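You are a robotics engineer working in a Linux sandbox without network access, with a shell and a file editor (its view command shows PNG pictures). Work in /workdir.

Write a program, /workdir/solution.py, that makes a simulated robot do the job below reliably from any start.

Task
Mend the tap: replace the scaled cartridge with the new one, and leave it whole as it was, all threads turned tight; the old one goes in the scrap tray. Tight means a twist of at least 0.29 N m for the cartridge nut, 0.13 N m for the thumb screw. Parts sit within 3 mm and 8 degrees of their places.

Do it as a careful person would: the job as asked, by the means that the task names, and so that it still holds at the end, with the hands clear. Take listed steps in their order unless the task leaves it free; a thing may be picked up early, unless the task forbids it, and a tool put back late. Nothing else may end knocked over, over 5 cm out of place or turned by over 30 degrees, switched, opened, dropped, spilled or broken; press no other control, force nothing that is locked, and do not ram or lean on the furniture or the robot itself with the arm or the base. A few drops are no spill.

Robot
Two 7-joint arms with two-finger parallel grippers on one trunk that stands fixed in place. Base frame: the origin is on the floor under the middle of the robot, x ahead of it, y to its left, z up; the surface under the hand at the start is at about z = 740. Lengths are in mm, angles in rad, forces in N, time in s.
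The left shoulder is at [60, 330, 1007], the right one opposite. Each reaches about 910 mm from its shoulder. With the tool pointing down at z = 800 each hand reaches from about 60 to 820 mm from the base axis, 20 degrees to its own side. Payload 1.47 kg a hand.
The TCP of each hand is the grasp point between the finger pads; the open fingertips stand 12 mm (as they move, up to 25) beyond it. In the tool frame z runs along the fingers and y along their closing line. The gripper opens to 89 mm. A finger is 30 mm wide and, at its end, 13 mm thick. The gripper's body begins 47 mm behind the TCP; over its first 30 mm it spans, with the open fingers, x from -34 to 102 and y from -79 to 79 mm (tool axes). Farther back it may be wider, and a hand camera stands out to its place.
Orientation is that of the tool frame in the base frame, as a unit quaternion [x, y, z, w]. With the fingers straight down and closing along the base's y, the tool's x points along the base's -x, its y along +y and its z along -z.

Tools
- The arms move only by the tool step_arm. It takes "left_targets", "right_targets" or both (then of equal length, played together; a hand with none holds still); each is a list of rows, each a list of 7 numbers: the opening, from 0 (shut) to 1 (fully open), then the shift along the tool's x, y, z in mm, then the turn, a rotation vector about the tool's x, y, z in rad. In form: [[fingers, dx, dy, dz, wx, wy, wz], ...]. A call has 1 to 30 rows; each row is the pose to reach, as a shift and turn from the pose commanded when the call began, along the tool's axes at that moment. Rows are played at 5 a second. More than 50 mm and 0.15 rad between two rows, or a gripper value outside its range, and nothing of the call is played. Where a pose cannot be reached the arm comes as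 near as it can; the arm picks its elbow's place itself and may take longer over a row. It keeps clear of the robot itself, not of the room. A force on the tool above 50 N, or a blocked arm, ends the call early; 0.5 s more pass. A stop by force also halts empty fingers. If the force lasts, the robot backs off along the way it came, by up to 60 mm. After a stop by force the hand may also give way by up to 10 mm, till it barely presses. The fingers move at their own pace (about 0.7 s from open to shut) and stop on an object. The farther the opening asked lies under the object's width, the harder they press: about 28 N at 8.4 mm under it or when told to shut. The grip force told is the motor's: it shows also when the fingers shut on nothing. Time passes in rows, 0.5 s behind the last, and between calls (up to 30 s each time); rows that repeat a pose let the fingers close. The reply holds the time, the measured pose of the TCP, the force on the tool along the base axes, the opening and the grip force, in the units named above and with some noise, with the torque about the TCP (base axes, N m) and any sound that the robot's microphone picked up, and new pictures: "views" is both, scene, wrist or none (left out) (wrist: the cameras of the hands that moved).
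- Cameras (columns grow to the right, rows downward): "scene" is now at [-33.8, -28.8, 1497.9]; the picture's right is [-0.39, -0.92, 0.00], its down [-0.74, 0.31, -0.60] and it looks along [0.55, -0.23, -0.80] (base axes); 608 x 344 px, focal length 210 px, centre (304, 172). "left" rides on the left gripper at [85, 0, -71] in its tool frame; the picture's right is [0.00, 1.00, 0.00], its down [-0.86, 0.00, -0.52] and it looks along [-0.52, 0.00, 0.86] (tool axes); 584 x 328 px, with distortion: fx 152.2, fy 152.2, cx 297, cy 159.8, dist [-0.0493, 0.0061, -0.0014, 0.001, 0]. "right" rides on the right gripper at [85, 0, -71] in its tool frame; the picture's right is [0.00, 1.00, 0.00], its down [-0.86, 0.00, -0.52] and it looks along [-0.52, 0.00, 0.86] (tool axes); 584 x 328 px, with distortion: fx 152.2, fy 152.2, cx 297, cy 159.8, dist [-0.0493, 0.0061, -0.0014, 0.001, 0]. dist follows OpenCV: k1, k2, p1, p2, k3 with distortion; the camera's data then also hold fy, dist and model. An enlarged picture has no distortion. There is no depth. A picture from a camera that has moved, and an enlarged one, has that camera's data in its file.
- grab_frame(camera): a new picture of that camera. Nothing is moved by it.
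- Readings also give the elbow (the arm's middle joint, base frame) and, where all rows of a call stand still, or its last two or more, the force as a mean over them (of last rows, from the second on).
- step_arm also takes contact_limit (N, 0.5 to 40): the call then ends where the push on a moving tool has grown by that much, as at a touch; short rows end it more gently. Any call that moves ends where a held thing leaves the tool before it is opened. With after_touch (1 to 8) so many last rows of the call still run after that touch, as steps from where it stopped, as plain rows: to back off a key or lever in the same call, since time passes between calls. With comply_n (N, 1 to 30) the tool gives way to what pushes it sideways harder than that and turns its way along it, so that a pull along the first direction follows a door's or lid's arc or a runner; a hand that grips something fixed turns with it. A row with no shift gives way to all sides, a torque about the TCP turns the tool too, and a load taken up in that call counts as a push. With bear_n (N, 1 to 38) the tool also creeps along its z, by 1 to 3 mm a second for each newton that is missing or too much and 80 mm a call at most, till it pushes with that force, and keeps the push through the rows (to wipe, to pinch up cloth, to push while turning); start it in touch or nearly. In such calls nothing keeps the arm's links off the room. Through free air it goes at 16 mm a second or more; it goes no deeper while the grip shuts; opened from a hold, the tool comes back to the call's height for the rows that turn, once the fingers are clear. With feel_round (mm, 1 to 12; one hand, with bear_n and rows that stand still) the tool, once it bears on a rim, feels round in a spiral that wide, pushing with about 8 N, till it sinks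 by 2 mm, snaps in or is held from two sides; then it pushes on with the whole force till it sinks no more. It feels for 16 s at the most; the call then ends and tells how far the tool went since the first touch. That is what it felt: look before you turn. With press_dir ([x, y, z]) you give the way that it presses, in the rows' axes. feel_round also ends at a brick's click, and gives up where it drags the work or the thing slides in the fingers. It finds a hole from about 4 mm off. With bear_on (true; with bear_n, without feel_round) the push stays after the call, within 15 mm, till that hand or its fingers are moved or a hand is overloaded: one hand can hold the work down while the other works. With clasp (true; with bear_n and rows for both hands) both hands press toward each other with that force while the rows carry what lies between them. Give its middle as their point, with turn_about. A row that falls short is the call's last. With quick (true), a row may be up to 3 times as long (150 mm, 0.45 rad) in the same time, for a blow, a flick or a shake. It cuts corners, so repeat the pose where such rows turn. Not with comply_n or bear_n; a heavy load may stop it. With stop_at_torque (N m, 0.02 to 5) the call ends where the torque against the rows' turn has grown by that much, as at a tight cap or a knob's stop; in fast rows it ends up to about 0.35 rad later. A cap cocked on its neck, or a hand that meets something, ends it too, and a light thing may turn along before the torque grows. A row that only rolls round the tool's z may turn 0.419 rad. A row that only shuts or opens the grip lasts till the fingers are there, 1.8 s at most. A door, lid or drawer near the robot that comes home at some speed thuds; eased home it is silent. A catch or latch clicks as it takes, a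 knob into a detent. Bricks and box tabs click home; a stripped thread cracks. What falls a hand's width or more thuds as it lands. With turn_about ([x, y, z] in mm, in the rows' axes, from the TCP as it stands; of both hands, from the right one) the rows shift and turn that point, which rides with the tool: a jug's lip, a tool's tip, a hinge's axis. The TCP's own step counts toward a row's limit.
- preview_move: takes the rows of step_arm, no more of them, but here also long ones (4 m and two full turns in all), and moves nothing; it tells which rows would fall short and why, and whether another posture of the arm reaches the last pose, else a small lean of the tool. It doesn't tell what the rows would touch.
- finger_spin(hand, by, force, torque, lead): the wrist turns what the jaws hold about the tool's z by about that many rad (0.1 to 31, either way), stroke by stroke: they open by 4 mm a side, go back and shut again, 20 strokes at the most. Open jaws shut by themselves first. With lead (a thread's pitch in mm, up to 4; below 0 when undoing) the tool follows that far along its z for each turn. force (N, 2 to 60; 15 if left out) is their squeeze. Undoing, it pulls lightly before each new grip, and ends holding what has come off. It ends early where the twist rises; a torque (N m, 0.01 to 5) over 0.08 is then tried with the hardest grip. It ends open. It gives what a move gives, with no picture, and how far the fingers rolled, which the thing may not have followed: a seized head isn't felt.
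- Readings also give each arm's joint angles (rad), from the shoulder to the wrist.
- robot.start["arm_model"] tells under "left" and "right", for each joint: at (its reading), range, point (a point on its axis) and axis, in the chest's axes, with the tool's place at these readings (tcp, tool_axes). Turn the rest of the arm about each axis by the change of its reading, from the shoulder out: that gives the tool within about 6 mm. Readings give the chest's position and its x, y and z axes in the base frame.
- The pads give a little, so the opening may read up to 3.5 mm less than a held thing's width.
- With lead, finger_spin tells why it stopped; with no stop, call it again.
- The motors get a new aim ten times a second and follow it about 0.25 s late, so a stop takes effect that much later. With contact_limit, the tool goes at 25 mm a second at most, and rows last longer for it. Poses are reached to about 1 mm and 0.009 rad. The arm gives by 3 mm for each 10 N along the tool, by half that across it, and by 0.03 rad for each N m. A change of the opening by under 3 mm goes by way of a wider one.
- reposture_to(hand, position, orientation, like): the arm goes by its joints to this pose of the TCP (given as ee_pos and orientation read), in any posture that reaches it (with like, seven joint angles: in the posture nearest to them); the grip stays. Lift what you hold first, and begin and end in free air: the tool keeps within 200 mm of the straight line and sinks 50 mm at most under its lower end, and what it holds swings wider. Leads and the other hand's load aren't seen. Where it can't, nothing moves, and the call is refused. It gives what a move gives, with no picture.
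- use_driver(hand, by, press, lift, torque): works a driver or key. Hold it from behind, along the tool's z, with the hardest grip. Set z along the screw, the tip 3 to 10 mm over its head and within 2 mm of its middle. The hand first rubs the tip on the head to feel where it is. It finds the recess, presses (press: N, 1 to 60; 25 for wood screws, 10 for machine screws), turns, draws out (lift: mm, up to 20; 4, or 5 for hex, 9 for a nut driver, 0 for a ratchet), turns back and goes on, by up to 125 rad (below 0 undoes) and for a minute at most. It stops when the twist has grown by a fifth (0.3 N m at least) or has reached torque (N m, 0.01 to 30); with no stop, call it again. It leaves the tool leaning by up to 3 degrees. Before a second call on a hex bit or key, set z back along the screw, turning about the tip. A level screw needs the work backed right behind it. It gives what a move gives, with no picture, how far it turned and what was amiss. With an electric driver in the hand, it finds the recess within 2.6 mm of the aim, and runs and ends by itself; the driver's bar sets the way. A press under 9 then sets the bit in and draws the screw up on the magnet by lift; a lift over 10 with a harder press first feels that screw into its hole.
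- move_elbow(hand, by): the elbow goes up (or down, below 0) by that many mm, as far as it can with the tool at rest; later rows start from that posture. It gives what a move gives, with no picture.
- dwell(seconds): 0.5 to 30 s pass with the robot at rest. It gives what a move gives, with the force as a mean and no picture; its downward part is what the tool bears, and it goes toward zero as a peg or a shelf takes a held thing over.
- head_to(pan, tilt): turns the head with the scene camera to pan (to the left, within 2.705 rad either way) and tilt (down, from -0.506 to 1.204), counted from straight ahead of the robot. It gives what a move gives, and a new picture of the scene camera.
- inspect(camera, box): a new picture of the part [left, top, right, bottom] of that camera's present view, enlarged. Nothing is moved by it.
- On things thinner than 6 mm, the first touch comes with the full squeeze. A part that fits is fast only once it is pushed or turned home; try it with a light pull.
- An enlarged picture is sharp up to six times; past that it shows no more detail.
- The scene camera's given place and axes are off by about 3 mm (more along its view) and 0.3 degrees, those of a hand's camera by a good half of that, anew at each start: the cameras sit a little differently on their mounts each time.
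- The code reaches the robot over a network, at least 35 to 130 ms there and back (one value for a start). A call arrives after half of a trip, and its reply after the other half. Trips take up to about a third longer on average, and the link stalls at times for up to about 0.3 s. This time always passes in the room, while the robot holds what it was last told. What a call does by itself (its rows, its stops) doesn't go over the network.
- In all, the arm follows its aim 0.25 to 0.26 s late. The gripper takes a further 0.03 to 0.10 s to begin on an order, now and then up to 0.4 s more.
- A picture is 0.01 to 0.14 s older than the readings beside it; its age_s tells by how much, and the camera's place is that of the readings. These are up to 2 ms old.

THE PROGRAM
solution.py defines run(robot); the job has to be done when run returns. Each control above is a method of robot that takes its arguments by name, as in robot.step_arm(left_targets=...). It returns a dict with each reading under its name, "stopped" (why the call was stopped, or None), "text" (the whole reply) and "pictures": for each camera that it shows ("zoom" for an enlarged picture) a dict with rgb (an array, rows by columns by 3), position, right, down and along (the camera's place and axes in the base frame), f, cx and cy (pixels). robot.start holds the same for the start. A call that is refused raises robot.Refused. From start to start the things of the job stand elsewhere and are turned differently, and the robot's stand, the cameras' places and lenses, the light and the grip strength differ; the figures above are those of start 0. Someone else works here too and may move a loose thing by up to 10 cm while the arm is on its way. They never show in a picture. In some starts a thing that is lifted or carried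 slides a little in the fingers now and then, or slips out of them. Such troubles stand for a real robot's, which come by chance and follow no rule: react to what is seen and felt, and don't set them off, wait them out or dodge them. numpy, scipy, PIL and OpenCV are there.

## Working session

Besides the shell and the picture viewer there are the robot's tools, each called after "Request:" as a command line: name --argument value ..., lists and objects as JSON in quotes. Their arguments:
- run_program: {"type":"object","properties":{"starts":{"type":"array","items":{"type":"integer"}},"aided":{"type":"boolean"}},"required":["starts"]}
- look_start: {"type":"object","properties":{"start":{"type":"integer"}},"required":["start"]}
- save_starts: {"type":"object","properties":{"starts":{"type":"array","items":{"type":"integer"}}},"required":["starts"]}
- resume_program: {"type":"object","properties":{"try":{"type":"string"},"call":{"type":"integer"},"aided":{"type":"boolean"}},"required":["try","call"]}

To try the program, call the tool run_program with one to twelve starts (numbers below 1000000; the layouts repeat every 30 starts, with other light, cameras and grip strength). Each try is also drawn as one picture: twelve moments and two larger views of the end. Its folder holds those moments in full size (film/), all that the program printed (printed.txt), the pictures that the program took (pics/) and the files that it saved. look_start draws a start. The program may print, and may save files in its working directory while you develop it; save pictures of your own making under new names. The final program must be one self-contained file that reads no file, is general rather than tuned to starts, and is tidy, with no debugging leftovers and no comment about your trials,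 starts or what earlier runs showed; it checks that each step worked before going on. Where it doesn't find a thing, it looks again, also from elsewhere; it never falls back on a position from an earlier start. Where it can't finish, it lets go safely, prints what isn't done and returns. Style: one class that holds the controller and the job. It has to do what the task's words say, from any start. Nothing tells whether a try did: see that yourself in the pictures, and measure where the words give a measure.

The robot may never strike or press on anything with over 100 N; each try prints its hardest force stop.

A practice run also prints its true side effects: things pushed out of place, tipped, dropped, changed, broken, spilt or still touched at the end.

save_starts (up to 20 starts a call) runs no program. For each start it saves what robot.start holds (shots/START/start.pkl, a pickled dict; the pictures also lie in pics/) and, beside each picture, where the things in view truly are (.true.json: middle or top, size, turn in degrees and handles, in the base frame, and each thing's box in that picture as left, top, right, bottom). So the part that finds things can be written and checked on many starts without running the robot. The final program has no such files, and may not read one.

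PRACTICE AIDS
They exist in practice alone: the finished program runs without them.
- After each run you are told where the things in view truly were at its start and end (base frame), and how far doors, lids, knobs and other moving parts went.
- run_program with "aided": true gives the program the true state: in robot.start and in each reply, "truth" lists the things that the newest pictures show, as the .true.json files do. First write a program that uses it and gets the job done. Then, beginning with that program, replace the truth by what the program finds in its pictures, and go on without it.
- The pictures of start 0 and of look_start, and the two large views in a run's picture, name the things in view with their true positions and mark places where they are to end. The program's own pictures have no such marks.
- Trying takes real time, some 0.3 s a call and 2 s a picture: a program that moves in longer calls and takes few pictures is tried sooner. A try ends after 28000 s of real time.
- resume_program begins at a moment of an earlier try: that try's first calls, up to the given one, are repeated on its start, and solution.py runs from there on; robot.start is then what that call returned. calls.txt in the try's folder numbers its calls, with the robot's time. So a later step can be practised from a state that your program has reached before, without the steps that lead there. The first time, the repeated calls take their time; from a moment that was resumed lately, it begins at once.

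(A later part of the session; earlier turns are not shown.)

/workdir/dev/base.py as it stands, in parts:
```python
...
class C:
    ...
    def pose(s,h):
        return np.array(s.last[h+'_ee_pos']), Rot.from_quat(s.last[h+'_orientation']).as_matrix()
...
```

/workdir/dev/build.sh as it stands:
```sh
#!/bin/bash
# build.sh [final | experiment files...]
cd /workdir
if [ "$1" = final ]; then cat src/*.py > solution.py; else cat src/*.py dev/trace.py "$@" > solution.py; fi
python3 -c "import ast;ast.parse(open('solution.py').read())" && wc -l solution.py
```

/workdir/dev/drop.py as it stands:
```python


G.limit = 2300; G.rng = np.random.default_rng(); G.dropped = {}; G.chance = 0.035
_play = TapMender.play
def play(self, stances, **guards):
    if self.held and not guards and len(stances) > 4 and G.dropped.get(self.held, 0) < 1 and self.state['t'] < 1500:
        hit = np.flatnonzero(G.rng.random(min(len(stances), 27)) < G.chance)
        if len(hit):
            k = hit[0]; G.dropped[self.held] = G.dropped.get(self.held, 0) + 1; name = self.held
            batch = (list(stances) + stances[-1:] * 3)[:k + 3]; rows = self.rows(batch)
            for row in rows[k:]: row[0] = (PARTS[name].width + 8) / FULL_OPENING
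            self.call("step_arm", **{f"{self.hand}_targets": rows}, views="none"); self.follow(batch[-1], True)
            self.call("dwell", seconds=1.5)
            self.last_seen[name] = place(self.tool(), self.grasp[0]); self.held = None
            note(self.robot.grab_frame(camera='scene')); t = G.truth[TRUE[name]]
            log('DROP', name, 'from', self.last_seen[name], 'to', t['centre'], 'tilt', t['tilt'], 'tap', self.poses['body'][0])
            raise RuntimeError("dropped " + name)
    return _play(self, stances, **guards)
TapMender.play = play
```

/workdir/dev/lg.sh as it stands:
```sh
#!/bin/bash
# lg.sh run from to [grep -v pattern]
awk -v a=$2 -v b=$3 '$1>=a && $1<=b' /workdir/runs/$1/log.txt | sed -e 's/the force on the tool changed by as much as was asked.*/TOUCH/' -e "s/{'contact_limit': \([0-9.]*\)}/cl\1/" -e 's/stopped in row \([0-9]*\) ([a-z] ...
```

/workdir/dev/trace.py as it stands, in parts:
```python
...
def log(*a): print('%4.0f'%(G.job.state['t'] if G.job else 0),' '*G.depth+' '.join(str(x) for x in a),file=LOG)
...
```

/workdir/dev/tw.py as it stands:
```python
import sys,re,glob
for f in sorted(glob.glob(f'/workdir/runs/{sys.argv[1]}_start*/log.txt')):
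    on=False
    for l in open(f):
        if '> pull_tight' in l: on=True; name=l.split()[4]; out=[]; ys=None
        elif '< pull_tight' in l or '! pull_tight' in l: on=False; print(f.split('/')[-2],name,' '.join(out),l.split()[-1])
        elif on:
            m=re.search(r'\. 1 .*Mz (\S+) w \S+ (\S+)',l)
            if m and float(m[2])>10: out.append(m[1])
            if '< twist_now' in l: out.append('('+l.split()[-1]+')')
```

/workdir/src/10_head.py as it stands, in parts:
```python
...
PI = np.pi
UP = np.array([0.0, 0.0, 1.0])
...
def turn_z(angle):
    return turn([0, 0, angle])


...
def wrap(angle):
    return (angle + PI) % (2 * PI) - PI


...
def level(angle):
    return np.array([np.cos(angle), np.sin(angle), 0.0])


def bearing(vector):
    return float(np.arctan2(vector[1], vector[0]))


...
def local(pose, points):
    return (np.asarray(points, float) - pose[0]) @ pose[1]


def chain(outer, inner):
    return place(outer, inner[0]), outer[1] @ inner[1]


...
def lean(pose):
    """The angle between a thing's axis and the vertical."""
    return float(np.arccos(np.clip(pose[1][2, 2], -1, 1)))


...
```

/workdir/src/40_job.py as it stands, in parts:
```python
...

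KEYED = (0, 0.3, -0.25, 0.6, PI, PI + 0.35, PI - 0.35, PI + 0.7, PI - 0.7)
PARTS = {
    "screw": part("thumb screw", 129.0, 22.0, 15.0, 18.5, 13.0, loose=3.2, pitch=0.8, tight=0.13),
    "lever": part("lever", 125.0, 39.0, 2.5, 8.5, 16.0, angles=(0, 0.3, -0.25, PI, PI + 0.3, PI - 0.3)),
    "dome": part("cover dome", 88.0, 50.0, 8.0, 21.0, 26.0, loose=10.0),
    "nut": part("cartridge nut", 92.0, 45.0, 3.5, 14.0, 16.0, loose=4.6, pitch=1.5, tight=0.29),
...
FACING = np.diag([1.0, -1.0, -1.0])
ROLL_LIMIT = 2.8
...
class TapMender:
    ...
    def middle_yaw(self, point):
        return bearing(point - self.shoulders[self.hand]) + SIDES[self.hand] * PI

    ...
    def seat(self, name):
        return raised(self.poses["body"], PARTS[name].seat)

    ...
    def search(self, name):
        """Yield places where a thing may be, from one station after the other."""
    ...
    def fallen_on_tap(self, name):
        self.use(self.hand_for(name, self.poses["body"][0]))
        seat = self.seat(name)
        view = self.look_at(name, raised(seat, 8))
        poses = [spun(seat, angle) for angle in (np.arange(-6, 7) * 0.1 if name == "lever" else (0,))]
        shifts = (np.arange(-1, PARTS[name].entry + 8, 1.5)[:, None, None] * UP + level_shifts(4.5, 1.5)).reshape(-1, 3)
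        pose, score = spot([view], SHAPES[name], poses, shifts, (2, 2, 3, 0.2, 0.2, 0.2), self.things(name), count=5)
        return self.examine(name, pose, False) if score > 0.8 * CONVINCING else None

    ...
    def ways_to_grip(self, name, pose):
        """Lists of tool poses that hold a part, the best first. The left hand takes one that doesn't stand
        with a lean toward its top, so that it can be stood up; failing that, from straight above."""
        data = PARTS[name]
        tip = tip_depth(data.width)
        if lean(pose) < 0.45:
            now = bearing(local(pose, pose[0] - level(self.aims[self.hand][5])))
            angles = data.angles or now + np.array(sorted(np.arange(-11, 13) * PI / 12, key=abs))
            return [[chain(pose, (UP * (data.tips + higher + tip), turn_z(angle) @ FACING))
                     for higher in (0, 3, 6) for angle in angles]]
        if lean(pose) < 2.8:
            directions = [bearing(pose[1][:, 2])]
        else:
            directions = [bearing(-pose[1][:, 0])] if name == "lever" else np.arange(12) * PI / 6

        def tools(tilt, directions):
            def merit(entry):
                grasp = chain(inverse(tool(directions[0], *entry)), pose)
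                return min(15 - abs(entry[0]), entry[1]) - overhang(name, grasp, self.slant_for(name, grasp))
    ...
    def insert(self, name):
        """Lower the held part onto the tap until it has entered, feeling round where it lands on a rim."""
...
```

```bash
cd /workdir && python3 dev/tw.py 021 | cut -c5-; cat > dev/sum.py <<'E'
import sys,re,glob,numpy as np
for f in sorted(glob.glob(f'/workdir/runs/{sys.argv[1]}_start*/log.txt')):
    L=open(f).read().split('\n'); q=[np.array(m[1].split(),float) for l in L for m in [re.search(r' y\S+ \[([^\]]*)\] F',l)] if m]
    q=np.array(q); errs=[l for l in L if re.match(r'\s*\d+ ! ',l) or 'DROP' in l]
    print(f.split('/')[-2],'max q2 %.1f q3 %.1f'%(np.abs(q[:,1]).max(),np.abs(q[:,2]).max()),'unwind',sum('> unwind' in l for l in L),'oor',sum('out of reach' in l and 'move_elbow' not in l for l in L),'picks',sum('> pick_up' in l for l in L),'feel',sum('feel_round' in l for l in L),'lower',sum('> lower_into' in l for l in L), open(f.replace('log.txt','printed.txt')).read().strip().split('\n')[-2][:60])
    for e in errs: print('    ',re.sub(r'\s+',' ',e).replace('RuntimeError','')[:150])
E
python3 dev/sum.py 021; grep -h -B1 -A3 "> unwind" runs/021_start*/log.txt | sed 's/  */ /g' | cut -c1-120 | head -20
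```

```text
start0 nut 0.18 0.3 0.18 0.38 0.65 0.63 0.5 True
start0 screw -0.01 0.1 0.07 0.09 0.15 0.13 0.17 0.19 0.3 0.25 0.24 True
start1 nut 0.04 0.14 0.35 0.41 0.24 0.18 0.61 0.61 0.52 True
start1 screw -0.03 0.3 0.34 0.37 True
start17 nut 0.02 0.11 0.17 0.09 0.36 0.31 0.26 0.24 0.39 0.61 0.72 0.54 True
start17 screw -0.01 0.19 0.17 0.2 0.29 0.31 0.26 True
start2 nut 0.04 0.46 0.43 0.35 0.16 0.52 0.56 0.57 True
start2 screw -0.13 0.27 0.31 0.26 True
start20 nut -0.01 0.51 0.13 0.39 0.34 0.23 0.15 0.73 0.53 True
start20 screw 0.03 0.16 0.19 0.24 0.24 0.25 True
start4 nut -0.16 0.68 0.65 0.5 True
start4 screw 0.13 0.29 0.27 0.18 0.31 True
start6 nut -0.02 0.27 0.3 0.3 0.32 0.17 0.31 0.29 0.52 0.7 0.59 True
start6 screw -0.02 0.21 0.19 0.31 0.25 0.27 True
start8 nut -0.01 0.27 0.41 0.61 0.51 0.5 True
start8 screw 0.04 0.27 0.2 0.28 0.36 True
021_start0 max q2 1.1 q3 2.2 unwind 1 oor 0 picks 8 feel 0 lower 6 The tap is mended.
021_start1 max q2 1.1 q3 1.0 unwind 0 oor 0 picks 8 feel 1 lower 6 The tap is mended.
021_start17 max q2 1.0 q3 2.3 unwind 2 oor 0 picks 10 feel 0 lower 6 The tap is mended.
021_start2 max q2 1.1 q3 2.4 unwind 5 oor 0 picks 8 feel 0 lower 6 The tap is mended.
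021_start20 max q2 1.3 q3 1.5 unwind 3 oor 0 picks 10 feel 1 lower 6 The tap is mended.
021_start4 max q2 1.4 q3 2.1 unwind 1 oor 0 picks 8 feel 0 lower 6 The tap is mended.
021_start6 max q2 1.4 q3 1.4 unwind 1 oor 0 picks 8 feel 1 lower 6 The tap is mended.
021_start8 max q2 1.2 q3 2.4 unwind 2 oor 0 picks 8 feel 0 lower 6 The tap is mended.
 414 > screw_home l nut
 414 > unwind l
 419 . 21 l [ 381.8 45.2 1049.1] t0.00 y2.42 [ 2.6 0.4 -2.1 2. 0.4 1.4 -0.3] F [-0.6, -0.1, -0.5] Mz -0.01 w 56.9 0.0 
 420 . move_elbow l [ 381.7 45.3 1049.2] t0.00 y2.42 [ 2.7 0.3 -2.2 2. 0.3 1.4 -0.2] F [0.3, 0.0, 0.8] Mz 0.0 w 56.9 0.0
 424 . reposture_to l [ 381.7 45.3 1049.5] t0.00 y2.42 [ 0.8 -0.2 -0.1 2. -0. 1.3 0. ] F [-0.3, -0.8, 0.1] Mz 0.0 w 56.9
--
 369 > examine l nut ([352.1 110. 739.8] ln0.00 x1.72 z-2.63) True
 369 > unwind l
 374 . 21 l [ 403.3 71.3 1049.5] t0.00 y2.50 [ 2.6 0.4 -2.1 2. 0.3 1.4 -0.3] F [1.0, 0.1, -0.3] Mz -0.01 w 88.2 0.1 
 375 . move_elbow l [ 403.3 71.4 1049.4] t0.00 y2.50 [ 2.8 0.3 -2.3 2. 0.2 1.3 -0.2] F [0.3, 0.6, -0.1] Mz 0.01 w 88.2 0
 378 . reposture_to l [ 403.3 71.6 1049.9] t0.00 y2.49 [ 0.7 -0.2 -0. 2. -0. 1.3 0. ] F [-0.3, 0.4, 0.0] Mz 0.01 w 88.2 
--
 692 > sits l dome
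 692 > unwind l
 697 . 19 l [ 431.2 117.9 1048.1] t0.00 y2.62 [-0.4 -0.3 0.8 2. 0.2 1.3 -0.2] F [-0.2, -0.1, 0.3] Mz 0.03 w 88.7 0.0 
 698 . move_elbow l [ 431.5 117.9 1048.4] t0.00 y2.62 [ 0.2 -0.2 0.3 2. 0. 1.3 -0. ] F [-0.2, -1.4, -0.1] Mz -0.03 w 88.
 699 . reposture_to l [ 431.5 117.9 1048.3] t0.00 y2.62 [ 0.5 -0.2 0. 2. 0. 1.3 -0. ] F [-0.3, 0.7, 0.7] Mz 0.02 w 88.7 
--
 110 spot new [v18] 44 [([310.8 197.2 739.4] ln0.02 x0.72 z-1.13) 0.50] ERR[ 0.2 1.7 -0.6] tilt 0/0 dyaw 89 age 0 2.0s
 110 > unwind l
```

```bash
cd /workdir && python3 - <<'E'
import sys; sys.path.insert(0,'dev'); from ed import *
sub('j','''KEYED = (0, 0.3, -0.25, 0.6, PI, PI + 0.35, PI - 0.35, PI + 0.7, PI - 0.7)
''','''KEYED = (0, 0.3, -0.25, 0.6, PI, PI + 0.35, PI - 0.35, PI + 0.7, PI - 0.7)
ALL_ROUND = tuple(sorted(np.arange(-11, 13) * PI / 12, key=abs))
''')
sub('j','8.0, 21.0, 26.0, loose=10.0)','8.0, 21.0, 26.0, loose=10.0, angles=ALL_ROUND)')
cut('j','''            now = bearing(local(pose''','''        if lean(pose) < 2.8''','''            if data.angles:
                angles = [angle for angle in data.angles
                          if abs(wrap(bearing(self.seat(name)[1][:, 0]) + angle + PI - self.middle_yaw(self.seat(name)[0]))) < 2.85]
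            else:
                angles = np.add(ALL_ROUND, bearing(local(pose, pose[0] - level(self.aims[self.hand][5]))))
            return [[chain(pose, (UP * (data.tips + higher + tip), turn_z(angle) @ FACING))
                     for higher in (0, 3, 6) for angle in angles]]
''')
sub('j','''                angles = [angle for angle in data.angles
                          if abs(wrap(bearing(self.seat(name)[1][:, 0]) + angle + PI - self.middle_yaw(self.seat(name)[0]))) < 2.85]
''','''                seat = self.seat(name)
                roll_at_seat = bearing(-seat[1][:, 0]) - self.middle_yaw(seat[0])
                angles = [angle for angle in data.angles if abs(wrap(roll_at_seat + angle)) < ROLL_LIMIT]
''')
E
dev/build.sh dev/drop.py
```

```text
1654 solution.py
```

Request:
run_program --starts '[1,2,6,9,10,12,13,14,16,18,19,21]' --aided true

```text
start 1: the program ran to its end; ended at 1182 s after 542 calls; force stops 0; side effects: mt body was pushed out of place; picture: runs/022_start1/film.png
truly, at the start (base frame, mm): new cartridge middle [623.0, 206.0, 787.0], turned -179.0 degrees; tap lever middle [613.0, -50.0, 873.0], turned -90.0 degrees; cover dome middle [647.0, -50.0, 846.0], turned -90.0 degrees; thumb screw middle [647.0, -50.0, 881.0], turned -90.0 degrees; scrap top [671.0, -237.0, 744.0], turned -107.0 degrees; tap kit board middle [605.0, 182.0, 754.0], turned -60.0 degrees; mixer tap middle [612.0, -50.0, 790.0], turned -90.0 degrees
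truly, at the end (base frame, mm): new cartridge middle [623.0, 206.0, 787.0], turned -179.0 degrees; tap lever middle [465.0, -7.0, 747.0], turned -85.0 degrees; cover dome middle [498.0, -112.0, 846.0], turned -104.0 degrees; thumb screw middle [610.0, 101.0, 769.0], turned 34.0 degrees; scaled cartridge middle [497.0, -112.0, 848.0], turned -100.0 degrees; scrap top [671.0, -237.0, 744.0], turned -107.0 degrees; clip pack middle [562.0, 540.0, 749.0], turned -86.0 degrees
Trying to take off the lever: dropped lever.
Trying to take off the cover dome: dropped dome.
Trying to take off the cover dome: the cover dome was not found.
Trying to take off the cover dome: the cover dome was not found.
Trying to take off the cover dome: the cover dome was not found.
Trying to take off the cover dome: the cover dome was not found.
Trying to take off the cover dome: the left arm was stopped: stopped in row 17 (left hand): the arm was blocked (hand on something outside); the commanded pose is now the measured one.
Trying to take off the cover dome: the cover dome was not found.
Trying to take off the cover dome: the cover dome was not found.
Not done: take off the cover dome; take off the cartridge nut; put the old cartridge in the scrap tray; fit the new cartridge; fit the cartridge nut; fit the cover dome; fit the lever; fit the thumb screw.
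t 1182 cpu 582 pics 345

start 2: the program ran to its end; ended at 1288 s after 597 calls; force stops 0; side effects: none; picture: runs/022_start2/film.png
truly, at the start (base frame, mm): new cartridge middle [312.0, 196.0, 773.0], turned 42.0 degrees; tap lever middle [413.0, 50.0, 873.0], turned -90.0 degrees; cover dome middle [447.0, 50.0, 846.0], turned -90.0 degrees; thumb screw middle [447.0, 50.0, 881.0], turned -90.0 degrees; scrap top [461.0, -140.0, 744.0], turned -104.0 degrees; mixer tap middle [412.0, 50.0, 790.0], turned -90.0 degrees; scrap tray middle [461.0, -140.0, 755.0], turned -104.0 degrees; tap leaflet middle [654.0, -3.0, 873.0], turned -85.0 degrees; tap kit board middle [343.0, 322.0, 754.0], turned -102.0 degrees
truly, at the end (base frame, mm): new cartridge middle [312.0, 196.0, 773.0], turned 42.0 degrees; tap lever middle [413.0, 50.0, 872.0], turned -90.0 degrees; cover dome middle [447.0, 50.0, 846.0], turned -90.0 degrees; thumb screw middle [530.0, 623.0, 751.0], turned 80.0 degrees; scrap top [461.0, -140.0, 744.0], turned -104.0 degrees; tap kit board middle [343.0, 322.0, 754.0], turned -102.0 degrees; clip pack middle [362.0, 640.0, 749.0], turned -86.0 degrees; olive pack middle [472.0, 640.0, 749.0], turned -86.0 degrees
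Trying to take off the thumb screw: dropped screw.
Trying to take off the thumb screw: the thumb screw was not found.
Trying to take off the thumb screw: the thumb screw was not found.
Trying to take off the thumb screw: the thumb screw was not found.
Trying to take off the thumb screw: the thumb screw was not found.
Trying to take off the thumb screw: the thumb screw was not found.
Trying to take off the thumb screw: the thumb screw was not found.
Trying to take off the thumb screw: the thumb screw was not found.
Not done: take off the thumb screw; take off the lever; take off the cover dome; take off the cartridge nut; put the old cartridge in the scrap tray; fit the new cartridge; fit the cartridge nut; fit the cover dome; fit the lever; fit the thumb screw.
t 1288 cpu 647 pics 371

start 6: the program ran to its end; ended at 1180 s after 541 calls; force stops 0; side effects: none; picture: runs/022_start6/film.png
truly, at the start (base frame, mm): new cartridge middle [505.0, 321.0, 787.0], turned -82.0 degrees; tap lever middle [563.0, 0.0, 873.0], turned -90.0 degrees; cover dome middle [597.0, 0.0, 846.0], turned -90.0 degrees; scrap top [640.0, -239.0, 744.0], turned -105.0 degrees; mixer tap middle [562.0, 0.0, 790.0], turned -90.0 degrees; tap kit board middle [501.0, 240.0, 754.0], turned -92.0 degrees; scrap tray middle [640.0, -239.0, 755.0], turned -105.0 degrees
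truly, at the end (base frame, mm): new cartridge middle [596.0, 0.0, 848.0], turned -90.0 degrees; tap lever middle [563.0, 0.0, 873.0], turned -90.0 degrees; cover dome middle [597.0, 0.0, 846.0], turned -150.0 degrees; thumb screw middle [597.0, 0.0, 881.0], turned -118.0 degrees; scaled cartridge middle [644.0, -246.0, 777.0], turned -100.0 degrees; scrap top [644.0, -245.0, 744.0], turned -106.0 degrees; clip pack middle [512.0, 590.0, 749.0], turned -86.0 degrees; tap kit board middle [501.0, 240.0, 754.0], turned -92.0 degrees
truly, parts that move: brown site box right inner wall turns from 90 (shut) to 0 (open) degrees: 0 at the start, 0 to 0 on the way, 0 at the end; brown site box right wall top turns from 90 (shut) to 0 (open) degrees: 0 at the start, 0 to 0 on the way, 0 at the end
Trying to take off the cover dome: dropped dome.
Trying to take off the cartridge nut: dropped nut.
Trying to fit the new cartridge: dropped new.
Trying to fit the new cartridge: the new cartridge was not found.
Trying to fit the new cartridge: the new cartridge was not found.
Trying to fit the new cartridge: the left arm does not reach.
The tap is mended.
t 1180 cpu 291 pics 169

start 9: the program ran to its end; ended at 769 s after 365 calls; force stops 0; side effects: none; picture: runs/022_start9/film.png
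truly, at the start (base frame, mm): new cartridge middle [389.0, 299.0, 787.0], turned -10.0 degrees; tap lever middle [463.0, 0.0, 873.0], turned -90.0 degrees; cover dome middle [497.0, 0.0, 846.0], turned -90.0 degrees; thumb screw middle [497.0, 0.0, 881.0], turned -90.0 degrees; scrap top [566.0, -233.0, 744.0], turned -58.0 degrees; mixer tap middle [462.0, 0.0, 790.0], turned -90.0 degrees; tap kit board middle [444.0, 282.0, 754.0], turned -66.0 degrees; scrap tray middle [566.0, -233.0, 755.0], turned -58.0 degrees; tap leaflet middle [714.0, 92.0, 873.0], turned -91.0 degrees
truly, at the end (base frame, mm): new cartridge middle [496.0, -1.0, 848.0], turned -91.0 degrees; tap lever middle [452.0, -49.0, 764.0], turned -124.0 degrees; cover dome middle [497.0, 0.0, 846.0], turned -90.0 degrees; thumb screw middle [438.0, 201.0, 769.0], turned 25.0 degrees; scaled cartridge middle [567.0, -234.0, 777.0], turned -97.0 degrees; scrap top [566.0, -233.0, 744.0], turned -58.0 degrees; clip pack middle [412.0, 590.0, 749.0], turned -86.0 degrees; tap kit board middle [444.0, 282.0, 754.0], turned -66.0 degrees; olive pack middle [522.0, 590.0, 749.0], turned -86.0 degrees; brown site box right inner wall middle [404.0, 699.0, 741.0], turned to 0.0 degrees (shut 90.0, open 0.0)
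truly, parts that move: brown site box right inner wall turns from 90 (shut) to 0 (open) degrees: 0 at the start, 0 to 0 on the way, 0 at the end; brown site box right wall top turns from 90 (shut) to 0 (open) degrees: 0 at the start, 0 to 0 on the way, 0 at the end
Trying to take off the cartridge nut: dropped nut.
Trying to fit the new cartridge: dropped new.
Trying to fit the lever: dropped lever.
Trying to fit the lever: there is no room for the fingers at the lever.
Trying to fit the lever: there is no room for the fingers at the lever.
Trying to fit the lever: there is no room for the fingers at the lever.
Trying to fit the lever: there is no room for the fingers at the lever.
Trying to fit the lever: there is no room for the fingers at the lever.
Trying to fit the lever: there is no room for the fingers at the lever.
Trying to fit the lever: there is no room for the fingers at the lever.
Not done: fit the lever; fit the thumb screw.
t 769 cpu 182 pics 93

start 10: the program ran to its end; ended at 857 s after 398 calls; force stops 0; side effects: none; picture: runs/022_start10/film.png
truly, at the start (base frame, mm): new cartridge middle [606.0, 207.0, 787.0], turned 167.0 degrees; tap lever middle [513.0, 0.0, 873.0], turned -90.0 degrees; cover dome middle [547.0, 0.0, 846.0], turned -90.0 degrees; thumb screw middle [547.0, 0.0, 881.0], turned -90.0 degrees; scrap top [560.0, -175.0, 744.0], turned -70.0 degrees; mixer tap middle [512.0, 0.0, 790.0], turned -90.0 degrees
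truly, at the end (base frame, mm): new cartridge middle [546.0, 1.0, 848.0], turned -88.0 degrees; tap lever middle [513.0, 0.0, 872.0], turned -88.0 degrees; cover dome middle [547.0, 1.0, 846.0], turned -90.0 degrees; thumb screw middle [546.0, -133.0, 752.0], turned -114.0 degrees; scaled cartridge middle [559.0, -180.0, 777.0], turned -91.0 degrees; scrap top [560.0, -174.0, 744.0], turned -70.0 degrees; clip pack middle [462.0, 590.0, 749.0], turned -86.0 degrees; tap kit board middle [519.0, 250.0, 754.0], turned -77.0 degrees
Trying to take off the lever: dropped lever.
Trying to take off the cover dome: dropped dome.
Trying to take off the cartridge nut: dropped nut.
Trying to fit the thumb screw: dropped screw.
Trying to fit the thumb screw: there is no room for the fingers at the thumb screw.
Trying to fit the thumb screw: there is no room for the fingers at the thumb screw.
Trying to fit the thumb screw: there is no room for the fingers at the thumb screw.
Trying to fit the thumb screw: there is no room for the fingers at the thumb screw.
Trying to fit the thumb screw: there is no room for the fingers at the thumb screw.
Trying to fit the thumb screw: there is no room for the fingers at the thumb screw.
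Trying to fit the thumb screw: there is no room for the fingers at the thumb screw.
Not done: fit the thumb screw.
t 856 cpu 201 pics 95

start 12: the program ran to its end; ended at 1363 s after 559 calls; force stops 0; side effects: mt worn was dropped, not set down; picture: runs/022_start12/film.png
truly, at the start (base frame, mm): new cartridge middle [482.0, 131.0, 787.0], turned -168.0 degrees; tap lever middle [563.0, -50.0, 873.0], turned -90.0 degrees; cover dome middle [597.0, -50.0, 846.0], turned -90.0 degrees; thumb screw middle [597.0, -50.0, 881.0], turned -90.0 degrees; scrap top [618.0, -214.0, 744.0], turned -83.0 degrees; tap kit board middle [491.0, 169.0, 754.0], turned -87.0 degrees; scrap tray middle [618.0, -214.0, 755.0], turned -83.0 degrees; mixer tap middle [562.0, -50.0, 790.0], turned -90.0 degrees
truly, at the end (base frame, mm): 
truly, parts that move: brown site box right inner wall turns from 90 (shut) to 0 (open) degrees: 0 at the start, 0 to 0 on the way, 0 at the end
Trying to take off the lever: dropped lever.
Trying to take off the cover dome: dropped dome.
Trying to take off the cartridge nut: dropped nut.
Trying to put the old cartridge in the scrap tray: dropped old.
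Trying to fit the new cartridge: dropped new.
Trying to fit the cartridge nut: the cartridge nut does not go on.
Trying to fit the cartridge nut: the cartridge nut does not go on.
Trying to fit the cartridge nut: the cartridge nut does not go on.
Trying to fit the cartridge nut: the cartridge nut does not go on.
Trying to fit the cartridge nut: the cartridge nut does not go on.
Trying to fit the cartridge nut: the cartridge nut does not go on.
Trying to fit the cartridge nut: the cartridge nut does not go on.
Trying to fit the cartridge nut: the cartridge nut does not go on.
Not done: fit the cartridge nut; fit the cover dome; fit the lever; fit the thumb screw.
t 1362 cpu 228 pics 124

start 13: the program ran to its end; ended at 1753 s after 722 calls; force stops 1, the hardest at 51 N; side effects: none; picture: runs/022_start13/film.png
truly, at the start (base frame, mm): new cartridge middle [470.0, 218.0, 787.0], turned 74.0 degrees; tap lever middle [563.0, -100.0, 873.0], turned -90.0 degrees; cover dome middle [597.0, -100.0, 846.0], turned -90.0 degrees; thumb screw middle [597.0, -100.0, 881.0], turned -90.0 degrees; scrap top [605.0, -295.0, 744.0], turned -83.0 degrees; mixer tap middle [562.0, -100.0, 790.0], turned -90.0 degrees; scrap tray middle [605.0, -295.0, 755.0], turned -83.0 degrees; tap kit board middle [506.0, 174.0, 754.0], turned -106.0 degrees
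truly, at the end (base frame, mm): new cartridge middle [470.0, 218.0, 787.0], turned 74.0 degrees; tap lever middle [421.0, -28.0, 747.0], turned 45.0 degrees; cartridge nut middle [447.0, -236.0, 751.0], turned 37.0 degrees; cover dome middle [448.0, -144.0, 758.0], turned -67.0 degrees; scaled cartridge middle [596.0, -100.0, 848.0], turned -88.0 degrees; scrap top [605.0, -295.0, 744.0], turned -83.0 degrees; clip pack middle [512.0, 490.0, 749.0], turned -86.0 degrees; brown site box right inner wall middle [504.0, 599.0, 741.0], turned to 0.0 degrees (shut 90.0, open 0.0); brown site box right front ear middle [422.0, 662.0, 741.0], turned to -0.0 degrees (shut 90.0, open 0.0); brown site box right wall top middle [504.0, 628.0, 741.0], turned to 0.0 degrees (shut 90.0, open 0.0)
truly, parts that move: brown site box right inner wall turns from 90 (shut) to 0 (open) degrees: 0 at the start, 0 to 0 on the way, 0 at the end; brown site box right front ear turns from 90 (shut) to 0 (open) degrees: -0 at the start, -0 to -0 on the way, -0 at the end; brown site box right wall top turns from 90 (shut) to 0 (open) degrees: 0 at the start, 0 to 0 on the way, 0 at the end; brown site box right outer wall turns from 90 (shut) to 0 (open) degrees: 0 at the start, 0 to 0 on the way, 0 at the end; brown site box right back ear turns from 90 (shut) to 0 (open) degrees: 0 at the start, 0 to 0 on the way, 0 at the end
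Trying to take off the lever: dropped lever.
Trying to take off the lever: the lever slipped out of the fingers.
Trying to take off the cartridge nut: dropped nut.
Trying to put the old cartridge in the scrap tray: dropped old.
Trying to put the old cartridge in the scrap tray: the old cartridge was not found.
Trying to put the old cartridge in the scrap tray: the old cartridge was not found.
Trying to put the old cartridge in the scrap tray: the old cartridge was not found.
Trying to put the old cartridge in the scrap tray: the old cartridge was not found.
Trying to put the old cartridge in the scrap tray: the old cartridge was not found.
Trying to put the old cartridge in the scrap tray: the right arm was stopped: stopped in row 3 (right hand): the force on the tool passed its limit at 51 N (the readings are from after the stop); the commanded pose is now the measured one.
Trying to put the old cartridge in the scrap tray: the old cartridge was not found.
Not done: put the old cartridge in the scrap tray; fit the new cartridge; fit the cartridge nut; fit the cover dome; fit the lever; fit the thumb screw.
t 1753 cpu 701 pics 367

start 14: the program ran to its end; ended at 1616 s after 693 calls; force stops 0; side effects: mt worn was dropped, not set down; picture: runs/022_start14/film.png
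truly, at the start (base frame, mm): new cartridge middle [667.0, 309.0, 773.0], turned -143.0 degrees; tap lever middle [563.0, 0.0, 873.0], turned -90.0 degrees; cover dome middle [597.0, 0.0, 846.0], turned -90.0 degrees; thumb screw middle [597.0, 0.0, 881.0], turned -90.0 degrees; scrap top [611.0, -199.0, 744.0], turned -91.0 degrees; mixer tap middle [562.0, 0.0, 790.0], turned -90.0 degrees; scrap tray middle [611.0, -199.0, 755.0], turned -91.0 degrees; tap kit board middle [572.0, 250.0, 754.0], turned -77.0 degrees
truly, at the end (base frame, mm): new cartridge middle [740.0, 251.0, 773.0], turned -143.0 degrees; tap lever middle [432.0, 78.0, 747.0], turned -157.0 degrees; cartridge nut middle [492.0, -135.0, 751.0], turned 18.0 degrees; cover dome middle [448.0, -44.0, 758.0], turned -61.0 degrees; scaled cartridge middle [653.0, -231.0, 777.0], turned -53.0 degrees; scrap top [618.0, -200.0, 744.0], turned -88.0 degrees; clip pack middle [512.0, 590.0, 749.0], turned -86.0 degrees
truly, parts that move: brown site box right inner wall turns from 90 (shut) to 0 (open) degrees: 0 at the start, 0 to 0 on the way, 0 at the end
Trying to put the old cartridge in the scrap tray: dropped old.
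Trying to put the old cartridge in the scrap tray: the old cartridge was not found.
Trying to put the old cartridge in the scrap tray: the old cartridge was not found.
Trying to put the old cartridge in the scrap tray: the old cartridge was not found.
Trying to put the old cartridge in the scrap tray: the old cartridge was not found.
Trying to put the old cartridge in the scrap tray: the old cartridge was not found.
Trying to put the old cartridge in the scrap tray: the old cartridge was not found.
Trying to put the old cartridge in the scrap tray: the old cartridge was not found.
Not done: put the old cartridge in the scrap tray; fit the new cartridge; fit the cartridge nut; fit the cover dome; fit the lever; fit the thumb screw.
t 1616 cpu 711 pics 397

start 16: the program ran to its end; ended at 976 s after 464 calls; force stops 0; side effects: none; picture: runs/022_start16/film.png
truly, at the start (base frame, mm): new cartridge middle [555.0, 231.0, 787.0], turned -88.0 degrees; tap lever middle [513.0, -50.0, 873.0], turned -90.0 degrees; cover dome middle [547.0, -50.0, 846.0], turned -90.0 degrees; thumb screw middle [547.0, -50.0, 881.0], turned -90.0 degrees; scrap top [556.0, -319.0, 744.0], turned -111.0 degrees; mixer tap middle [512.0, -50.0, 790.0], turned -90.0 degrees; scrap tray middle [556.0, -319.0, 755.0], turned -111.0 degrees; tap kit board middle [556.0, 207.0, 754.0], turned -91.0 degrees
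truly, at the end (base frame, mm): new cartridge middle [546.0, -50.0, 848.0], turned -91.0 degrees; tap lever middle [513.0, -50.0, 873.0], turned -89.0 degrees; cover dome middle [547.0, -50.0, 846.0], turned 95.0 degrees; thumb screw middle [547.0, -50.0, 881.0], turned -175.0 degrees; scaled cartridge middle [568.0, -364.0, 768.0], turned -32.0 degrees; scrap top [558.0, -319.0, 744.0], turned -111.0 degrees; clip pack middle [462.0, 540.0, 749.0], turned -86.0 degrees; brown site box right inner wall middle [454.0, 649.0, 741.0], turned to 0.0 degrees (shut 90.0, open 0.0); scrap tray middle [558.0, -319.0, 755.0], turned -111.0 degrees; olive pack middle [572.0, 540.0, 749.0], turned -86.0 degrees; brown site box right wall top middle [454.0, 678.0, 741.0], turned to 0.0 degrees (shut 90.0, open 0.0)
truly, parts that move: brown site box right inner wall turns from 90 (shut) to 0 (open) degrees: 0 at the start, 0 to 0 on the way, 0 at the end; brown site box right wall top turns from 90 (shut) to 0 (open) degrees: 0 at the start, 0 to 0 on the way, 0 at the end
Trying to put the old cartridge in the scrap tray: dropped old.
Trying to fit the cover dome: dropped dome.
Trying to fit the thumb screw: dropped screw.
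The tap is mended.
t 976 cpu 230 pics 126

start 18: the program ran to its end; ended at 2306 s after 705 calls; force stops 0; side effects: none; picture: runs/022_start18/film.png
truly, at the start (base frame, mm): new cartridge middle [449.0, 230.0, 787.0], turned 49.0 degrees; tap lever middle [413.0, -50.0, 873.0], turned -90.0 degrees; cover dome middle [447.0, -50.0, 846.0], turned -90.0 degrees; thumb screw middle [447.0, -50.0, 881.0], turned -90.0 degrees; scrap top [496.0, -255.0, 744.0], turned -63.0 degrees; mixer tap middle [412.0, -50.0, 790.0], turned -90.0 degrees; tap leaflet middle [632.0, 56.0, 873.0], turned -87.0 degrees; tap kit board middle [401.0, 239.0, 754.0], turned -101.0 degrees; scrap tray middle [496.0, -255.0, 755.0], turned -63.0 degrees
truly, at the end (base frame, mm): new cartridge middle [449.0, 230.0, 787.0], turned 49.0 degrees; tap lever middle [218.0, -11.0, 753.0], turned 1.0 degrees; cover dome middle [447.0, -50.0, 846.0], turned -90.0 degrees; thumb screw middle [350.0, 174.0, 769.0], turned 26.0 degrees; scaled cartridge middle [446.0, -50.0, 848.0], turned -90.0 degrees; scrap top [496.0, -255.0, 744.0], turned -63.0 degrees; mixer tap middle [412.0, -50.0, 790.0], turned -90.0 degrees; tap kit board middle [401.0, 239.0, 754.0], turned -101.0 degrees; scrap tray middle [496.0, -255.0, 755.0], turned -63.0 degrees
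truly, parts that move: brown site box right inner wall turns from 90 (shut) to 0 (open) degrees: 0 at the start, 0 to 0 on the way, 0 at the end; brown site box right wall top turns from 90 (shut) to 0 (open) degrees: 0 at the start, 0 to 0 on the way, 0 at the end; brown site box right outer wall turns from 90 (shut) to 0 (open) degrees: 0 at the start, 0 to 0 on the way, 0 at the end
Trying to take off the thumb screw: dropped screw.
Trying to take off the lever: dropped lever.
Trying to take off the lever: the lever was not found.
Trying to take off the lever: the lever was not found.
Trying to take off the lever: the lever was not found.
Trying to take off the lever: the lever was not found.
Trying to take off the lever: the lever was not found.
Trying to take off the lever: the lever was not found.
d = self.call("step_arm", **{f"{self.hand}_targets": self.rows(batch)}, views="none", **guards)["stopped"]
              ~~~~~~~~~^^^^^^^^^^^^^^^^^^^^^^^^^^^^^^^^^^^^^^^^^^^^^^^^^^^^^^^^^^^^^^^^^^^^^^^^^^^^^^^^^^
  File "solution.py", line 1607, in call
    if self.state['t']>G.limit: raise SystemError('too long')
                                ^^^^^^^^^^^^^^^^^^^^^^^^^^^^^
SystemError: too long

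t 2306 cpu 1287 pics 416

start 19: the program ran to its end; ended at 920 s after 443 calls; force stops 0; side effects: none; picture: runs/022_start19/film.png
truly, at the start (base frame, mm): new cartridge middle [626.0, 467.0, 773.0], turned 70.0 degrees; tap lever middle [513.0, 100.0, 873.0], turned -90.0 degrees; cover dome middle [547.0, 100.0, 846.0], turned -90.0 degrees; thumb screw middle [547.0, 100.0, 881.0], turned -90.0 degrees; scrap top [578.0, -108.0, 744.0], turned -96.0 degrees; tap kit board middle [434.0, 330.0, 754.0], turned -89.0 degrees; mixer tap middle [512.0, 100.0, 790.0], turned -90.0 degrees; scrap tray middle [578.0, -108.0, 755.0], turned -96.0 degrees
truly, at the end (base frame, mm): new cartridge middle [546.0, 100.0, 848.0], turned -93.0 degrees; tap lever middle [513.0, 101.0, 873.0], turned -93.0 degrees; cover dome middle [547.0, 100.0, 846.0], turned 131.0 degrees; thumb screw middle [547.0, 100.0, 881.0], turned 169.0 degrees; scaled cartridge middle [578.0, -108.0, 777.0], turned -87.0 degrees; scrap top [578.0, -108.0, 744.0], turned -96.0 degrees; tap kit board middle [434.0, 330.0, 754.0], turned -89.0 degrees
truly, parts that move: brown site box right inner wall turns from 90 (shut) to 0 (open) degrees: 0 at the start, 0 to 0 on the way, 0 at the end; brown site box right wall top turns from 90 (shut) to 0 (open) degrees: 0 at the start, 0 to 0 on the way, 0 at the end; brown site box right back ear turns from 90 (shut) to 0 (open) degrees: 0 at the start, 0 to 0 on the way, 0 at the end; brown site box right lid wing turns from 90 (shut) to 0 (open) degrees: 0 at the start, 0 to 0 on the way, 0 at the end; brown site box right outer wall turns from 90 (shut) to 0 (open) degrees: 0 at the start, 0 to 0 on the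 way, 0 at the end
Trying to take off the cover dome: dropped dome.
Trying to put the old cartridge in the scrap tray: dropped old.
Trying to fit the new cartridge: dropped new.
Trying to fit the cartridge nut: dropped nut.
Trying to fit the thumb screw: dropped screw.
The tap is mended.
t 920 cpu 181 pics 97

start 21: the program ran to its end; ended at 617 s after 213 calls; force stops 0; side effects: none; picture: runs/022_start21/film.png
truly, at the start (base frame, mm): new cartridge middle [464.0, 352.0, 773.0], turned -15.0 degrees; tap lever middle [463.0, 0.0, 873.0], turned -90.0 degrees; cover dome middle [497.0, 0.0, 846.0], turned -90.0 degrees; thumb screw middle [497.0, 0.0, 881.0], turned -90.0 degrees; scrap top [513.0, -173.0, 744.0], turned -113.0 degrees; tap kit board middle [387.0, 226.0, 754.0], turned -91.0 degrees; mixer tap middle [462.0, 0.0, 790.0], turned -90.0 degrees; scrap tray middle [513.0, -173.0, 755.0], turned -113.0 degrees
truly, at the end (base frame, mm): new cartridge middle [464.0, 352.0, 773.0], turned -15.0 degrees; tap lever middle [333.0, -68.0, 747.0], turned -68.0 degrees; cartridge nut middle [497.0, 0.0, 847.0], turned 66.0 degrees; cover dome middle [392.0, -150.0, 758.0], turned -93.0 degrees; thumb screw middle [348.0, 155.0, 769.0], turned 35.0 degrees; scaled cartridge middle [495.0, 1.0, 848.0], turned -91.0 degrees; scrap top [513.0, -173.0, 744.0], turned -113.0 degrees; clip pack middle [412.0, 590.0, 749.0], turned -86.0 degrees; tap kit board middle [387.0, 226.0, 754.0], turned -91.0 degrees; olive pack middle [522.0, 590.0, 749.0], turned -86.0 degrees; brown site box right inner wall middle [404.0, 699.0, 741.0], turned to 0.0 degrees (shut 90.0, open 0.0)
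truly, parts that move: brown site box right inner wall turns from 90 (shut) to 0 (open) degrees: 0 at the start, 0 to 0 on the way, 0 at the end; brown site box right wall top turns from 90 (shut) to 0 (open) degrees: 0 at the start, 0 to 0 on the way, 0 at the end; brown site box right outer wall turns from 90 (shut) to 0 (open) degrees: 0 at the start, 0 to 0 on the way, 0 at the end; brown site box right back ear turns from 90 (shut) to 0 (open) degrees: 0 at the start, 0 to 0 on the way, 0 at the end; brown site box right front ear turns from 90 (shut) to 0 (open) degrees: -0 at the start, -0 to -0 on the way, -0 at the end; brown site box right lid wing turns from 90 (shut) to 0 (open) degrees: 0 at the start, 0 to 0 on the way, 0 at the end
Trying to take off the thumb screw: dropped screw.
Trying to take off the lever: dropped lever.
Trying to take off the cartridge nut: dropped nut.
Trying to take off the cartridge nut: there is no room for the fingers at the cartridge nut.
Trying to take off the cartridge nut: there is no room for the fingers at the cartridge nut.
Trying to take off the cartridge nut: there is no room for the fingers at the cartridge nut.
Trying to take off the cartridge nut: there is no room for the fingers at the cartridge nut.
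Trying to take off the cartridge nut: there is no room for the fingers at the cartridge nut.
Trying to take off the cartridge nut: there is no room for the fingers at the cartridge nut.
Trying to take off the cartridge nut: there is no room for the fingers at the cartridge nut.
Not done: take off the cartridge nut; put the old cartridge in the scrap tray; fit the new cartridge; fit the cartridge nut; fit the cover dome; fit the lever; fit the thumb screw.
t 617 cpu 290 pics 64
```

```bash
cd /workdir && grep -H DROP runs/022_start*/log.txt | sed -e 's/runs.022_start//' -e 's/.log.txt:/ /' -e 's/  */ /g' -e 's/\[ /[/g' -e 's/\.0//g' -e 's/ tap.*//' -e 's/DROP //' | awk '{printf "%s\n",$0}' | sort -n -s -k1,1
```

```text
1 230 lever from [496.6 -4.4 834.5] to [475, -22, 747] tilt 6
1 285 dome from [501.9 -128. 912.3] to [533, -115, 847] tilt 0
2 194 screw from [289.3 259.1 893.1] to [520, 566, 751] tilt 90
6 270 dome from [447. 44.4 834.7] to [446, 40, 758] tilt 0
6 352 nut from [536.2 -150.7 832. ] to [610, -138, 751] tilt 0
6 458 new from [597.4 0.9 850.5] to [596, -3, 871] tilt 22
9 313 nut from [346.8 59.9 761.6] to [350, 74, 751] tilt 0
9 488 new from [441.8 152.6 850.5] to [415, 223, 787] tilt 0
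9 679 lever from [497.2 -0.4 890.8] to [452, -49, 764] tilt 7
10 226 lever from [395.7 -44.2 763.2] to [369, -74, 747] tilt 6
10 284 dome from [535.1 7.3 894.1] to [547, 0, 846] tilt 0
10 381 nut from [438.9 -121. 889.2] to [428, -188, 751] tilt 180
10 724 screw from [546.2 0.1 893.3] to [563, -12, 897] tilt 155
12 214 lever from [448.6 -94.7 819.3] to [420, -106, 747] tilt 6
12 285 dome from [475.8 -184.1 781.7] to [474, -196, 758] tilt 0
12 361 nut from [417.1 -19.5 879.2] to [466, 20, 751] tilt 180
12 411 old from [613.8 -215.5 854.3] to [609, -182, 777] tilt 0
12 466 new from [479.7 129.2 770.2] to [482, 130, 787] tilt 0
13 218 lever from [446.6 -143.6 819.5] to [452, -178, 748] tilt 179
13 510 nut from [446.9 -234.7 780.1] to [447, -236, 751] tilt 0
13 559 old from [597.9 -167.4 853.3] to [596, -100, 848] tilt 0
14 394 old from [514.4 -219.4 1066.1] to [653, -231, 777] tilt 56
16 355 old from [556.4 -320.5 765.4] to [568, -364, 768] tilt 76
16 648 dome from [517.8 -184. 848. ] to [518, -186, 758] tilt 0
16 756 screw from [528. 70.6 893.3] to [584, 43, 751] tilt 90
18 197 screw from [349.3 174. 786.4] to [350, 174, 769] tilt 0
18 337 lever from [297.6 -95.6 877.5] to [218, -11, 753] tilt 90
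19 264 dome from [396.6 144.5 893.8] to [412, 145, 758] tilt 0
19 386 old from [551.5 57.5 855. ] to [546, 100, 848] tilt 0
19 455 new from [625. 467.5 812.2] to [625, 467, 773] tilt 0
19 522 nut from [442.4 -36.2 882.9] to [456, -52, 751] tilt 0
19 700 screw from [479.8 170.8 892.7] to [488, 193, 751] tilt 90
21 208 screw from [346.8 155.6 786.5] to [348, 155, 769] tilt 0
21 258 lever from [348.3 -44.8 890.3] to [333, -68, 747] tilt 6
21 395 nut from [434.4 20.6 897.2] to [497, 0, 847] tilt 0
```

```bash
cd /workdir && W=150 dev/lg.sh 022_start12 361 400 " \. " | head -30; echo; W=150 dev/lg.sh 022_start21 395 440 " \. " | head -14; echo;  W=150 dev/lg.sh 022_start10 724 800 " \. " | grep -v "0\.[012][0-9]\]" | head -30
```

```text
 361 DROP nut from [417.1 -19.5 879.2] to [466.0, 20.0, 751.0] t180 tap [596.8 -49.7 740.6]
 361 ! park RuntimeError('dropped nut')
 361 ! set_aside RuntimeError('dropped nut')
 361 > make_safe l
 364 > set_aside l nut
 364 > locate l nut
 368 spot nut [v45] 22 [([465.6 19.7 740.6] ln0.01 x-0.00 z-1.50) 0.59] ERR[-0.4 -0.4 0.6] t0/180 dyaw -130 1.1s
 368 spot nut [v46] 22 [([475.8 17.7 740.6] ln0.02 x0.00 z-1.35) 0.25] ERR[9.8 -2.5 0.6] t1/180 dyaw -129 1.2s
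 368 > examine l nut ([465.6 19.7 740.6] ln0.01 x-0.00 z-1.50) False
 374 spot nut [v47] 1 [([465.5 20.4 740.7] ln0.01 x0.00 z-1.46) 0.60] ERR[-0.5 0.3 0.7] t0/180 dyaw -129 0.5s
 374 spot nut [v47] 22 [([465.4 20.3 740.6] ln0.01 x-0.00 z-0.98) 0.59] ERR[-0.6 0.2 0.6] t0/180 dyaw -130 0.9s
 380 spot nut [v48 v47] 1 [([466.4 19.8 741.8] ln0.01 x0.00 z-2.91) 0.60] ERR[0.3 -0.2 1.8] t0/180 dyaw -129 0.8s
 380 < examine ([466.2 19.7 741.8] ln0.00 x0.00 z-2.98) ERR[0.2 -0.3 1.8] t0/180 dyaw -129
 380 < locate ([466.2 19.7 741.8] ln0.00 x0.00 z-2.98) ERR[0.2 -0.3 1.8] t0/180 dyaw -129
 380 > scrap_old l
 380 > find_tray l
 391 spot tray [v49] 32 [([614.3 -215.8 740.6] ln0.00 x1.69 z0.04) 0.69] ERR[-3.7 -1.8 0.6] t0/0 dyaw -89 0.9s
 391 spot tray [v49] 32 [([588.2 -501.8 740.6] ln0.00 x1.58 z2.75) 0.15] ERR[-29.8 -287.8 0.6] t0/0 dyaw -96 1.1s
 391 spot tray [v49] 32 [([634.9 -165.2 740.6] ln0.00 x0.11 z-1.88) 0.18] ERR[16.9 48.8 0.6] t0/0 dyaw 179 1.1s
 391 > set_aside r old
 391 > locate r old
 391 > examine r old ([596.8 -49.7 815.6] ln0.00 x-3.14 z-1.62) True
 398 spot old [v50] 1 [([597.2 -48.9 815.6] ln0.00 x-3.10 z-1.91) 0.51] ERR[-0.3 -0. 0.6] t0/0 dyaw 2 0.7s
 398 < examine ([597.2 -48.9 815.6] ln0.00 x-3.10 z-1.91) ERR[-0.3 -0. 0.6] t0/0 dyaw 2
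 398 < locate ([597.2 -48.9 815.6] ln0.00 x-3.10 z-1.91) ERR[-0.3 -0. 0.6] t0/0 dyaw 2
 398 > pick_up r old ([597.2 -48.9 815.6] ln0.00 x-3.10 z-1.91)

 395 DROP nut from [434.4 20.6 897.2] to [497.0, 0.0, 847.0] t0 tap [497.3 0.2 739.8]
 395 ! park RuntimeError('dropped nut')
 395 ! set_aside RuntimeError('dropped nut')
 395 > make_safe l
 398 > set_aside l nut
 398 > locate l nut
 404 spot nut [v50] 22 [([471.7 -17.2 777.6] ln1.58 x-1.90 z1.22) 0.38] ERR[-21.6 -6.9 -69.5] t90/0 dyaw -84 1.0s
 404 > examine l nut ([471.7 -17.2 777.6] ln1.58 x-1.90 z1.22) False
 410 spot nut [v51] 1 [([475.9 -20.1 777.6] ln1.58 x-1.88 z1.24) 0.18] ERR[-17.6 -9.7 -69.5] t90/0 dyaw -83 0.4s
 410 spot nut [v51] 22 [([487.4 -7.2 776.8] ln3.08 x3.14 z0.05) 0.36] ERR[-8.8 -7.2 -81.2] t176/0 dyaw -156 0.8s
 414 spot nut [v52 v51] 1 [([495.6 -3. 766.2] ln2.97 x3.14 z0.56) 0.45] ERR[0.2 -2. -91.7] t170/0 dyaw -156 0.7s
 414 < examine ([496. -3.1 765.9] ln2.98 x-3.14 z0.96) ERR[-0. -1.6 -92. ] t170/0 dyaw -155
 414 < locate ([496. -3.1 765.9] ln2.98 x-3.14 z0.96) ERR[-0. -1.6 -92. ] t170/0 dyaw -155
 414 > pick_up l nut ([496. -3.1 765.9] ln2.98 x-3.14 z0.96)

 724 DROP screw from [546.2 0.1 893.3] to [563.0, -12.0, 897.0] t155 tap [546.6 0.3 740.5]
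 724 ! insert RuntimeError('dropped screw')
 724 ! put_on RuntimeError('dropped screw')
 724 > make_safe l
 727 > put_on l screw
 727 > locate l screw
 727 > fallen_on_tap l screw
 736 spot screw [v77] 84 [([551.1 -135. 765.4] ln3.09 x-3.14 z1.70) 0.38] ERR[5. -1.3 0.9] t176/56 dyaw 24 2.5s
 736 > examine l screw ([551.1 -135. 765.4] ln3.09 x-3.14 z1.70) False
 754 spot screw [v82] 1 [([552.2 -131.7 765.4] ln3.08 x-3.13 z1.73) 0.42] ERR[6.1 2. 0.9] t176/56 dyaw 24 0.5s
 754 spot screw [v82] 84 [([537.5 -126.5 746.7] ln1.00 x-0.63 z-0.63) 0.66] ERR[0. 0.3 1.4] t57/56 dyaw 168 2.5s
 761 spot screw [v83 v82] 1 [([537.8 -127. 747. ] ln0.98 x-0.63 z-0.64) 0.63] ERR[0.1 -0.3 1.9] t56/56 dyaw 168 1.1s
 761 < examine ([537.8 -127.1 747. ] ln0.98 x-0.63 z-0.64) ERR[0.1 -0.3 1.9] t56/56 dyaw 168
 761 < locate ([537.8 -127.1 747. ] ln0.98 x-0.63 z-0.64) ERR[0.1 -0.3 1.9] t56/56 dyaw 168
 761 > pick_up l screw ([537.8 -127.1 747. ] ln0.98 x-0.63 z-0.64)
 761 ! pick_up RuntimeError('there is no room for the fingers at the thumb screw')
 761 ! put_on RuntimeError('there is no room for the fingers at the thumb screw')
 761 > make_safe l
 766 > put_on l screw
 766 > locate l screw
 766 > examine l screw ([537.8 -127.1 747. ] ln0.98 x-0.63 z-0.64) True
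 769 spot screw [v84] 1 [([537.9 -127.1 746.9] ln0.98 x-0.63 z-0.64) 0.75] ERR[0.2 -0.3 1.9] t56/56 dyaw 168 0.5s
 769 spot screw [v84] 84 [([537.7 -126.6 746.3] ln0.98 x-0.71 z-0.65) 0.75] ERR[-0. 0.1 1.3] t56/56 dyaw 163 2.4s
 775 spot screw [v85 v84] 1 [([537.8 -127. 746.6] ln0.97 x-0.63 z-0.64) 0.60] ERR[0.1 -0.1 1.6] t55/56 dyaw 167 1.1s
 775 < examine ([537.8 -127. 746.6] ln0.97 x-0.63 z-0.64) ERR[0.1 -0.1 1.6] t55/56 dyaw 167
 775 < locate ([537.8 -127. 746.6] ln0.97 x-0.63 z-0.64) ERR[0.1 -0.1 1.6] t55/56 dyaw 167
 775 > pick_up l screw ([537.8 -127. 746.6] ln0.97 x-0.63 z-0.64)
 775 ! pick_up RuntimeError('there is no room for the fingers at the thumb screw')
 775 ! put_on RuntimeError('there is no room for the fingers at the thumb screw')
 775 > make_safe l
```

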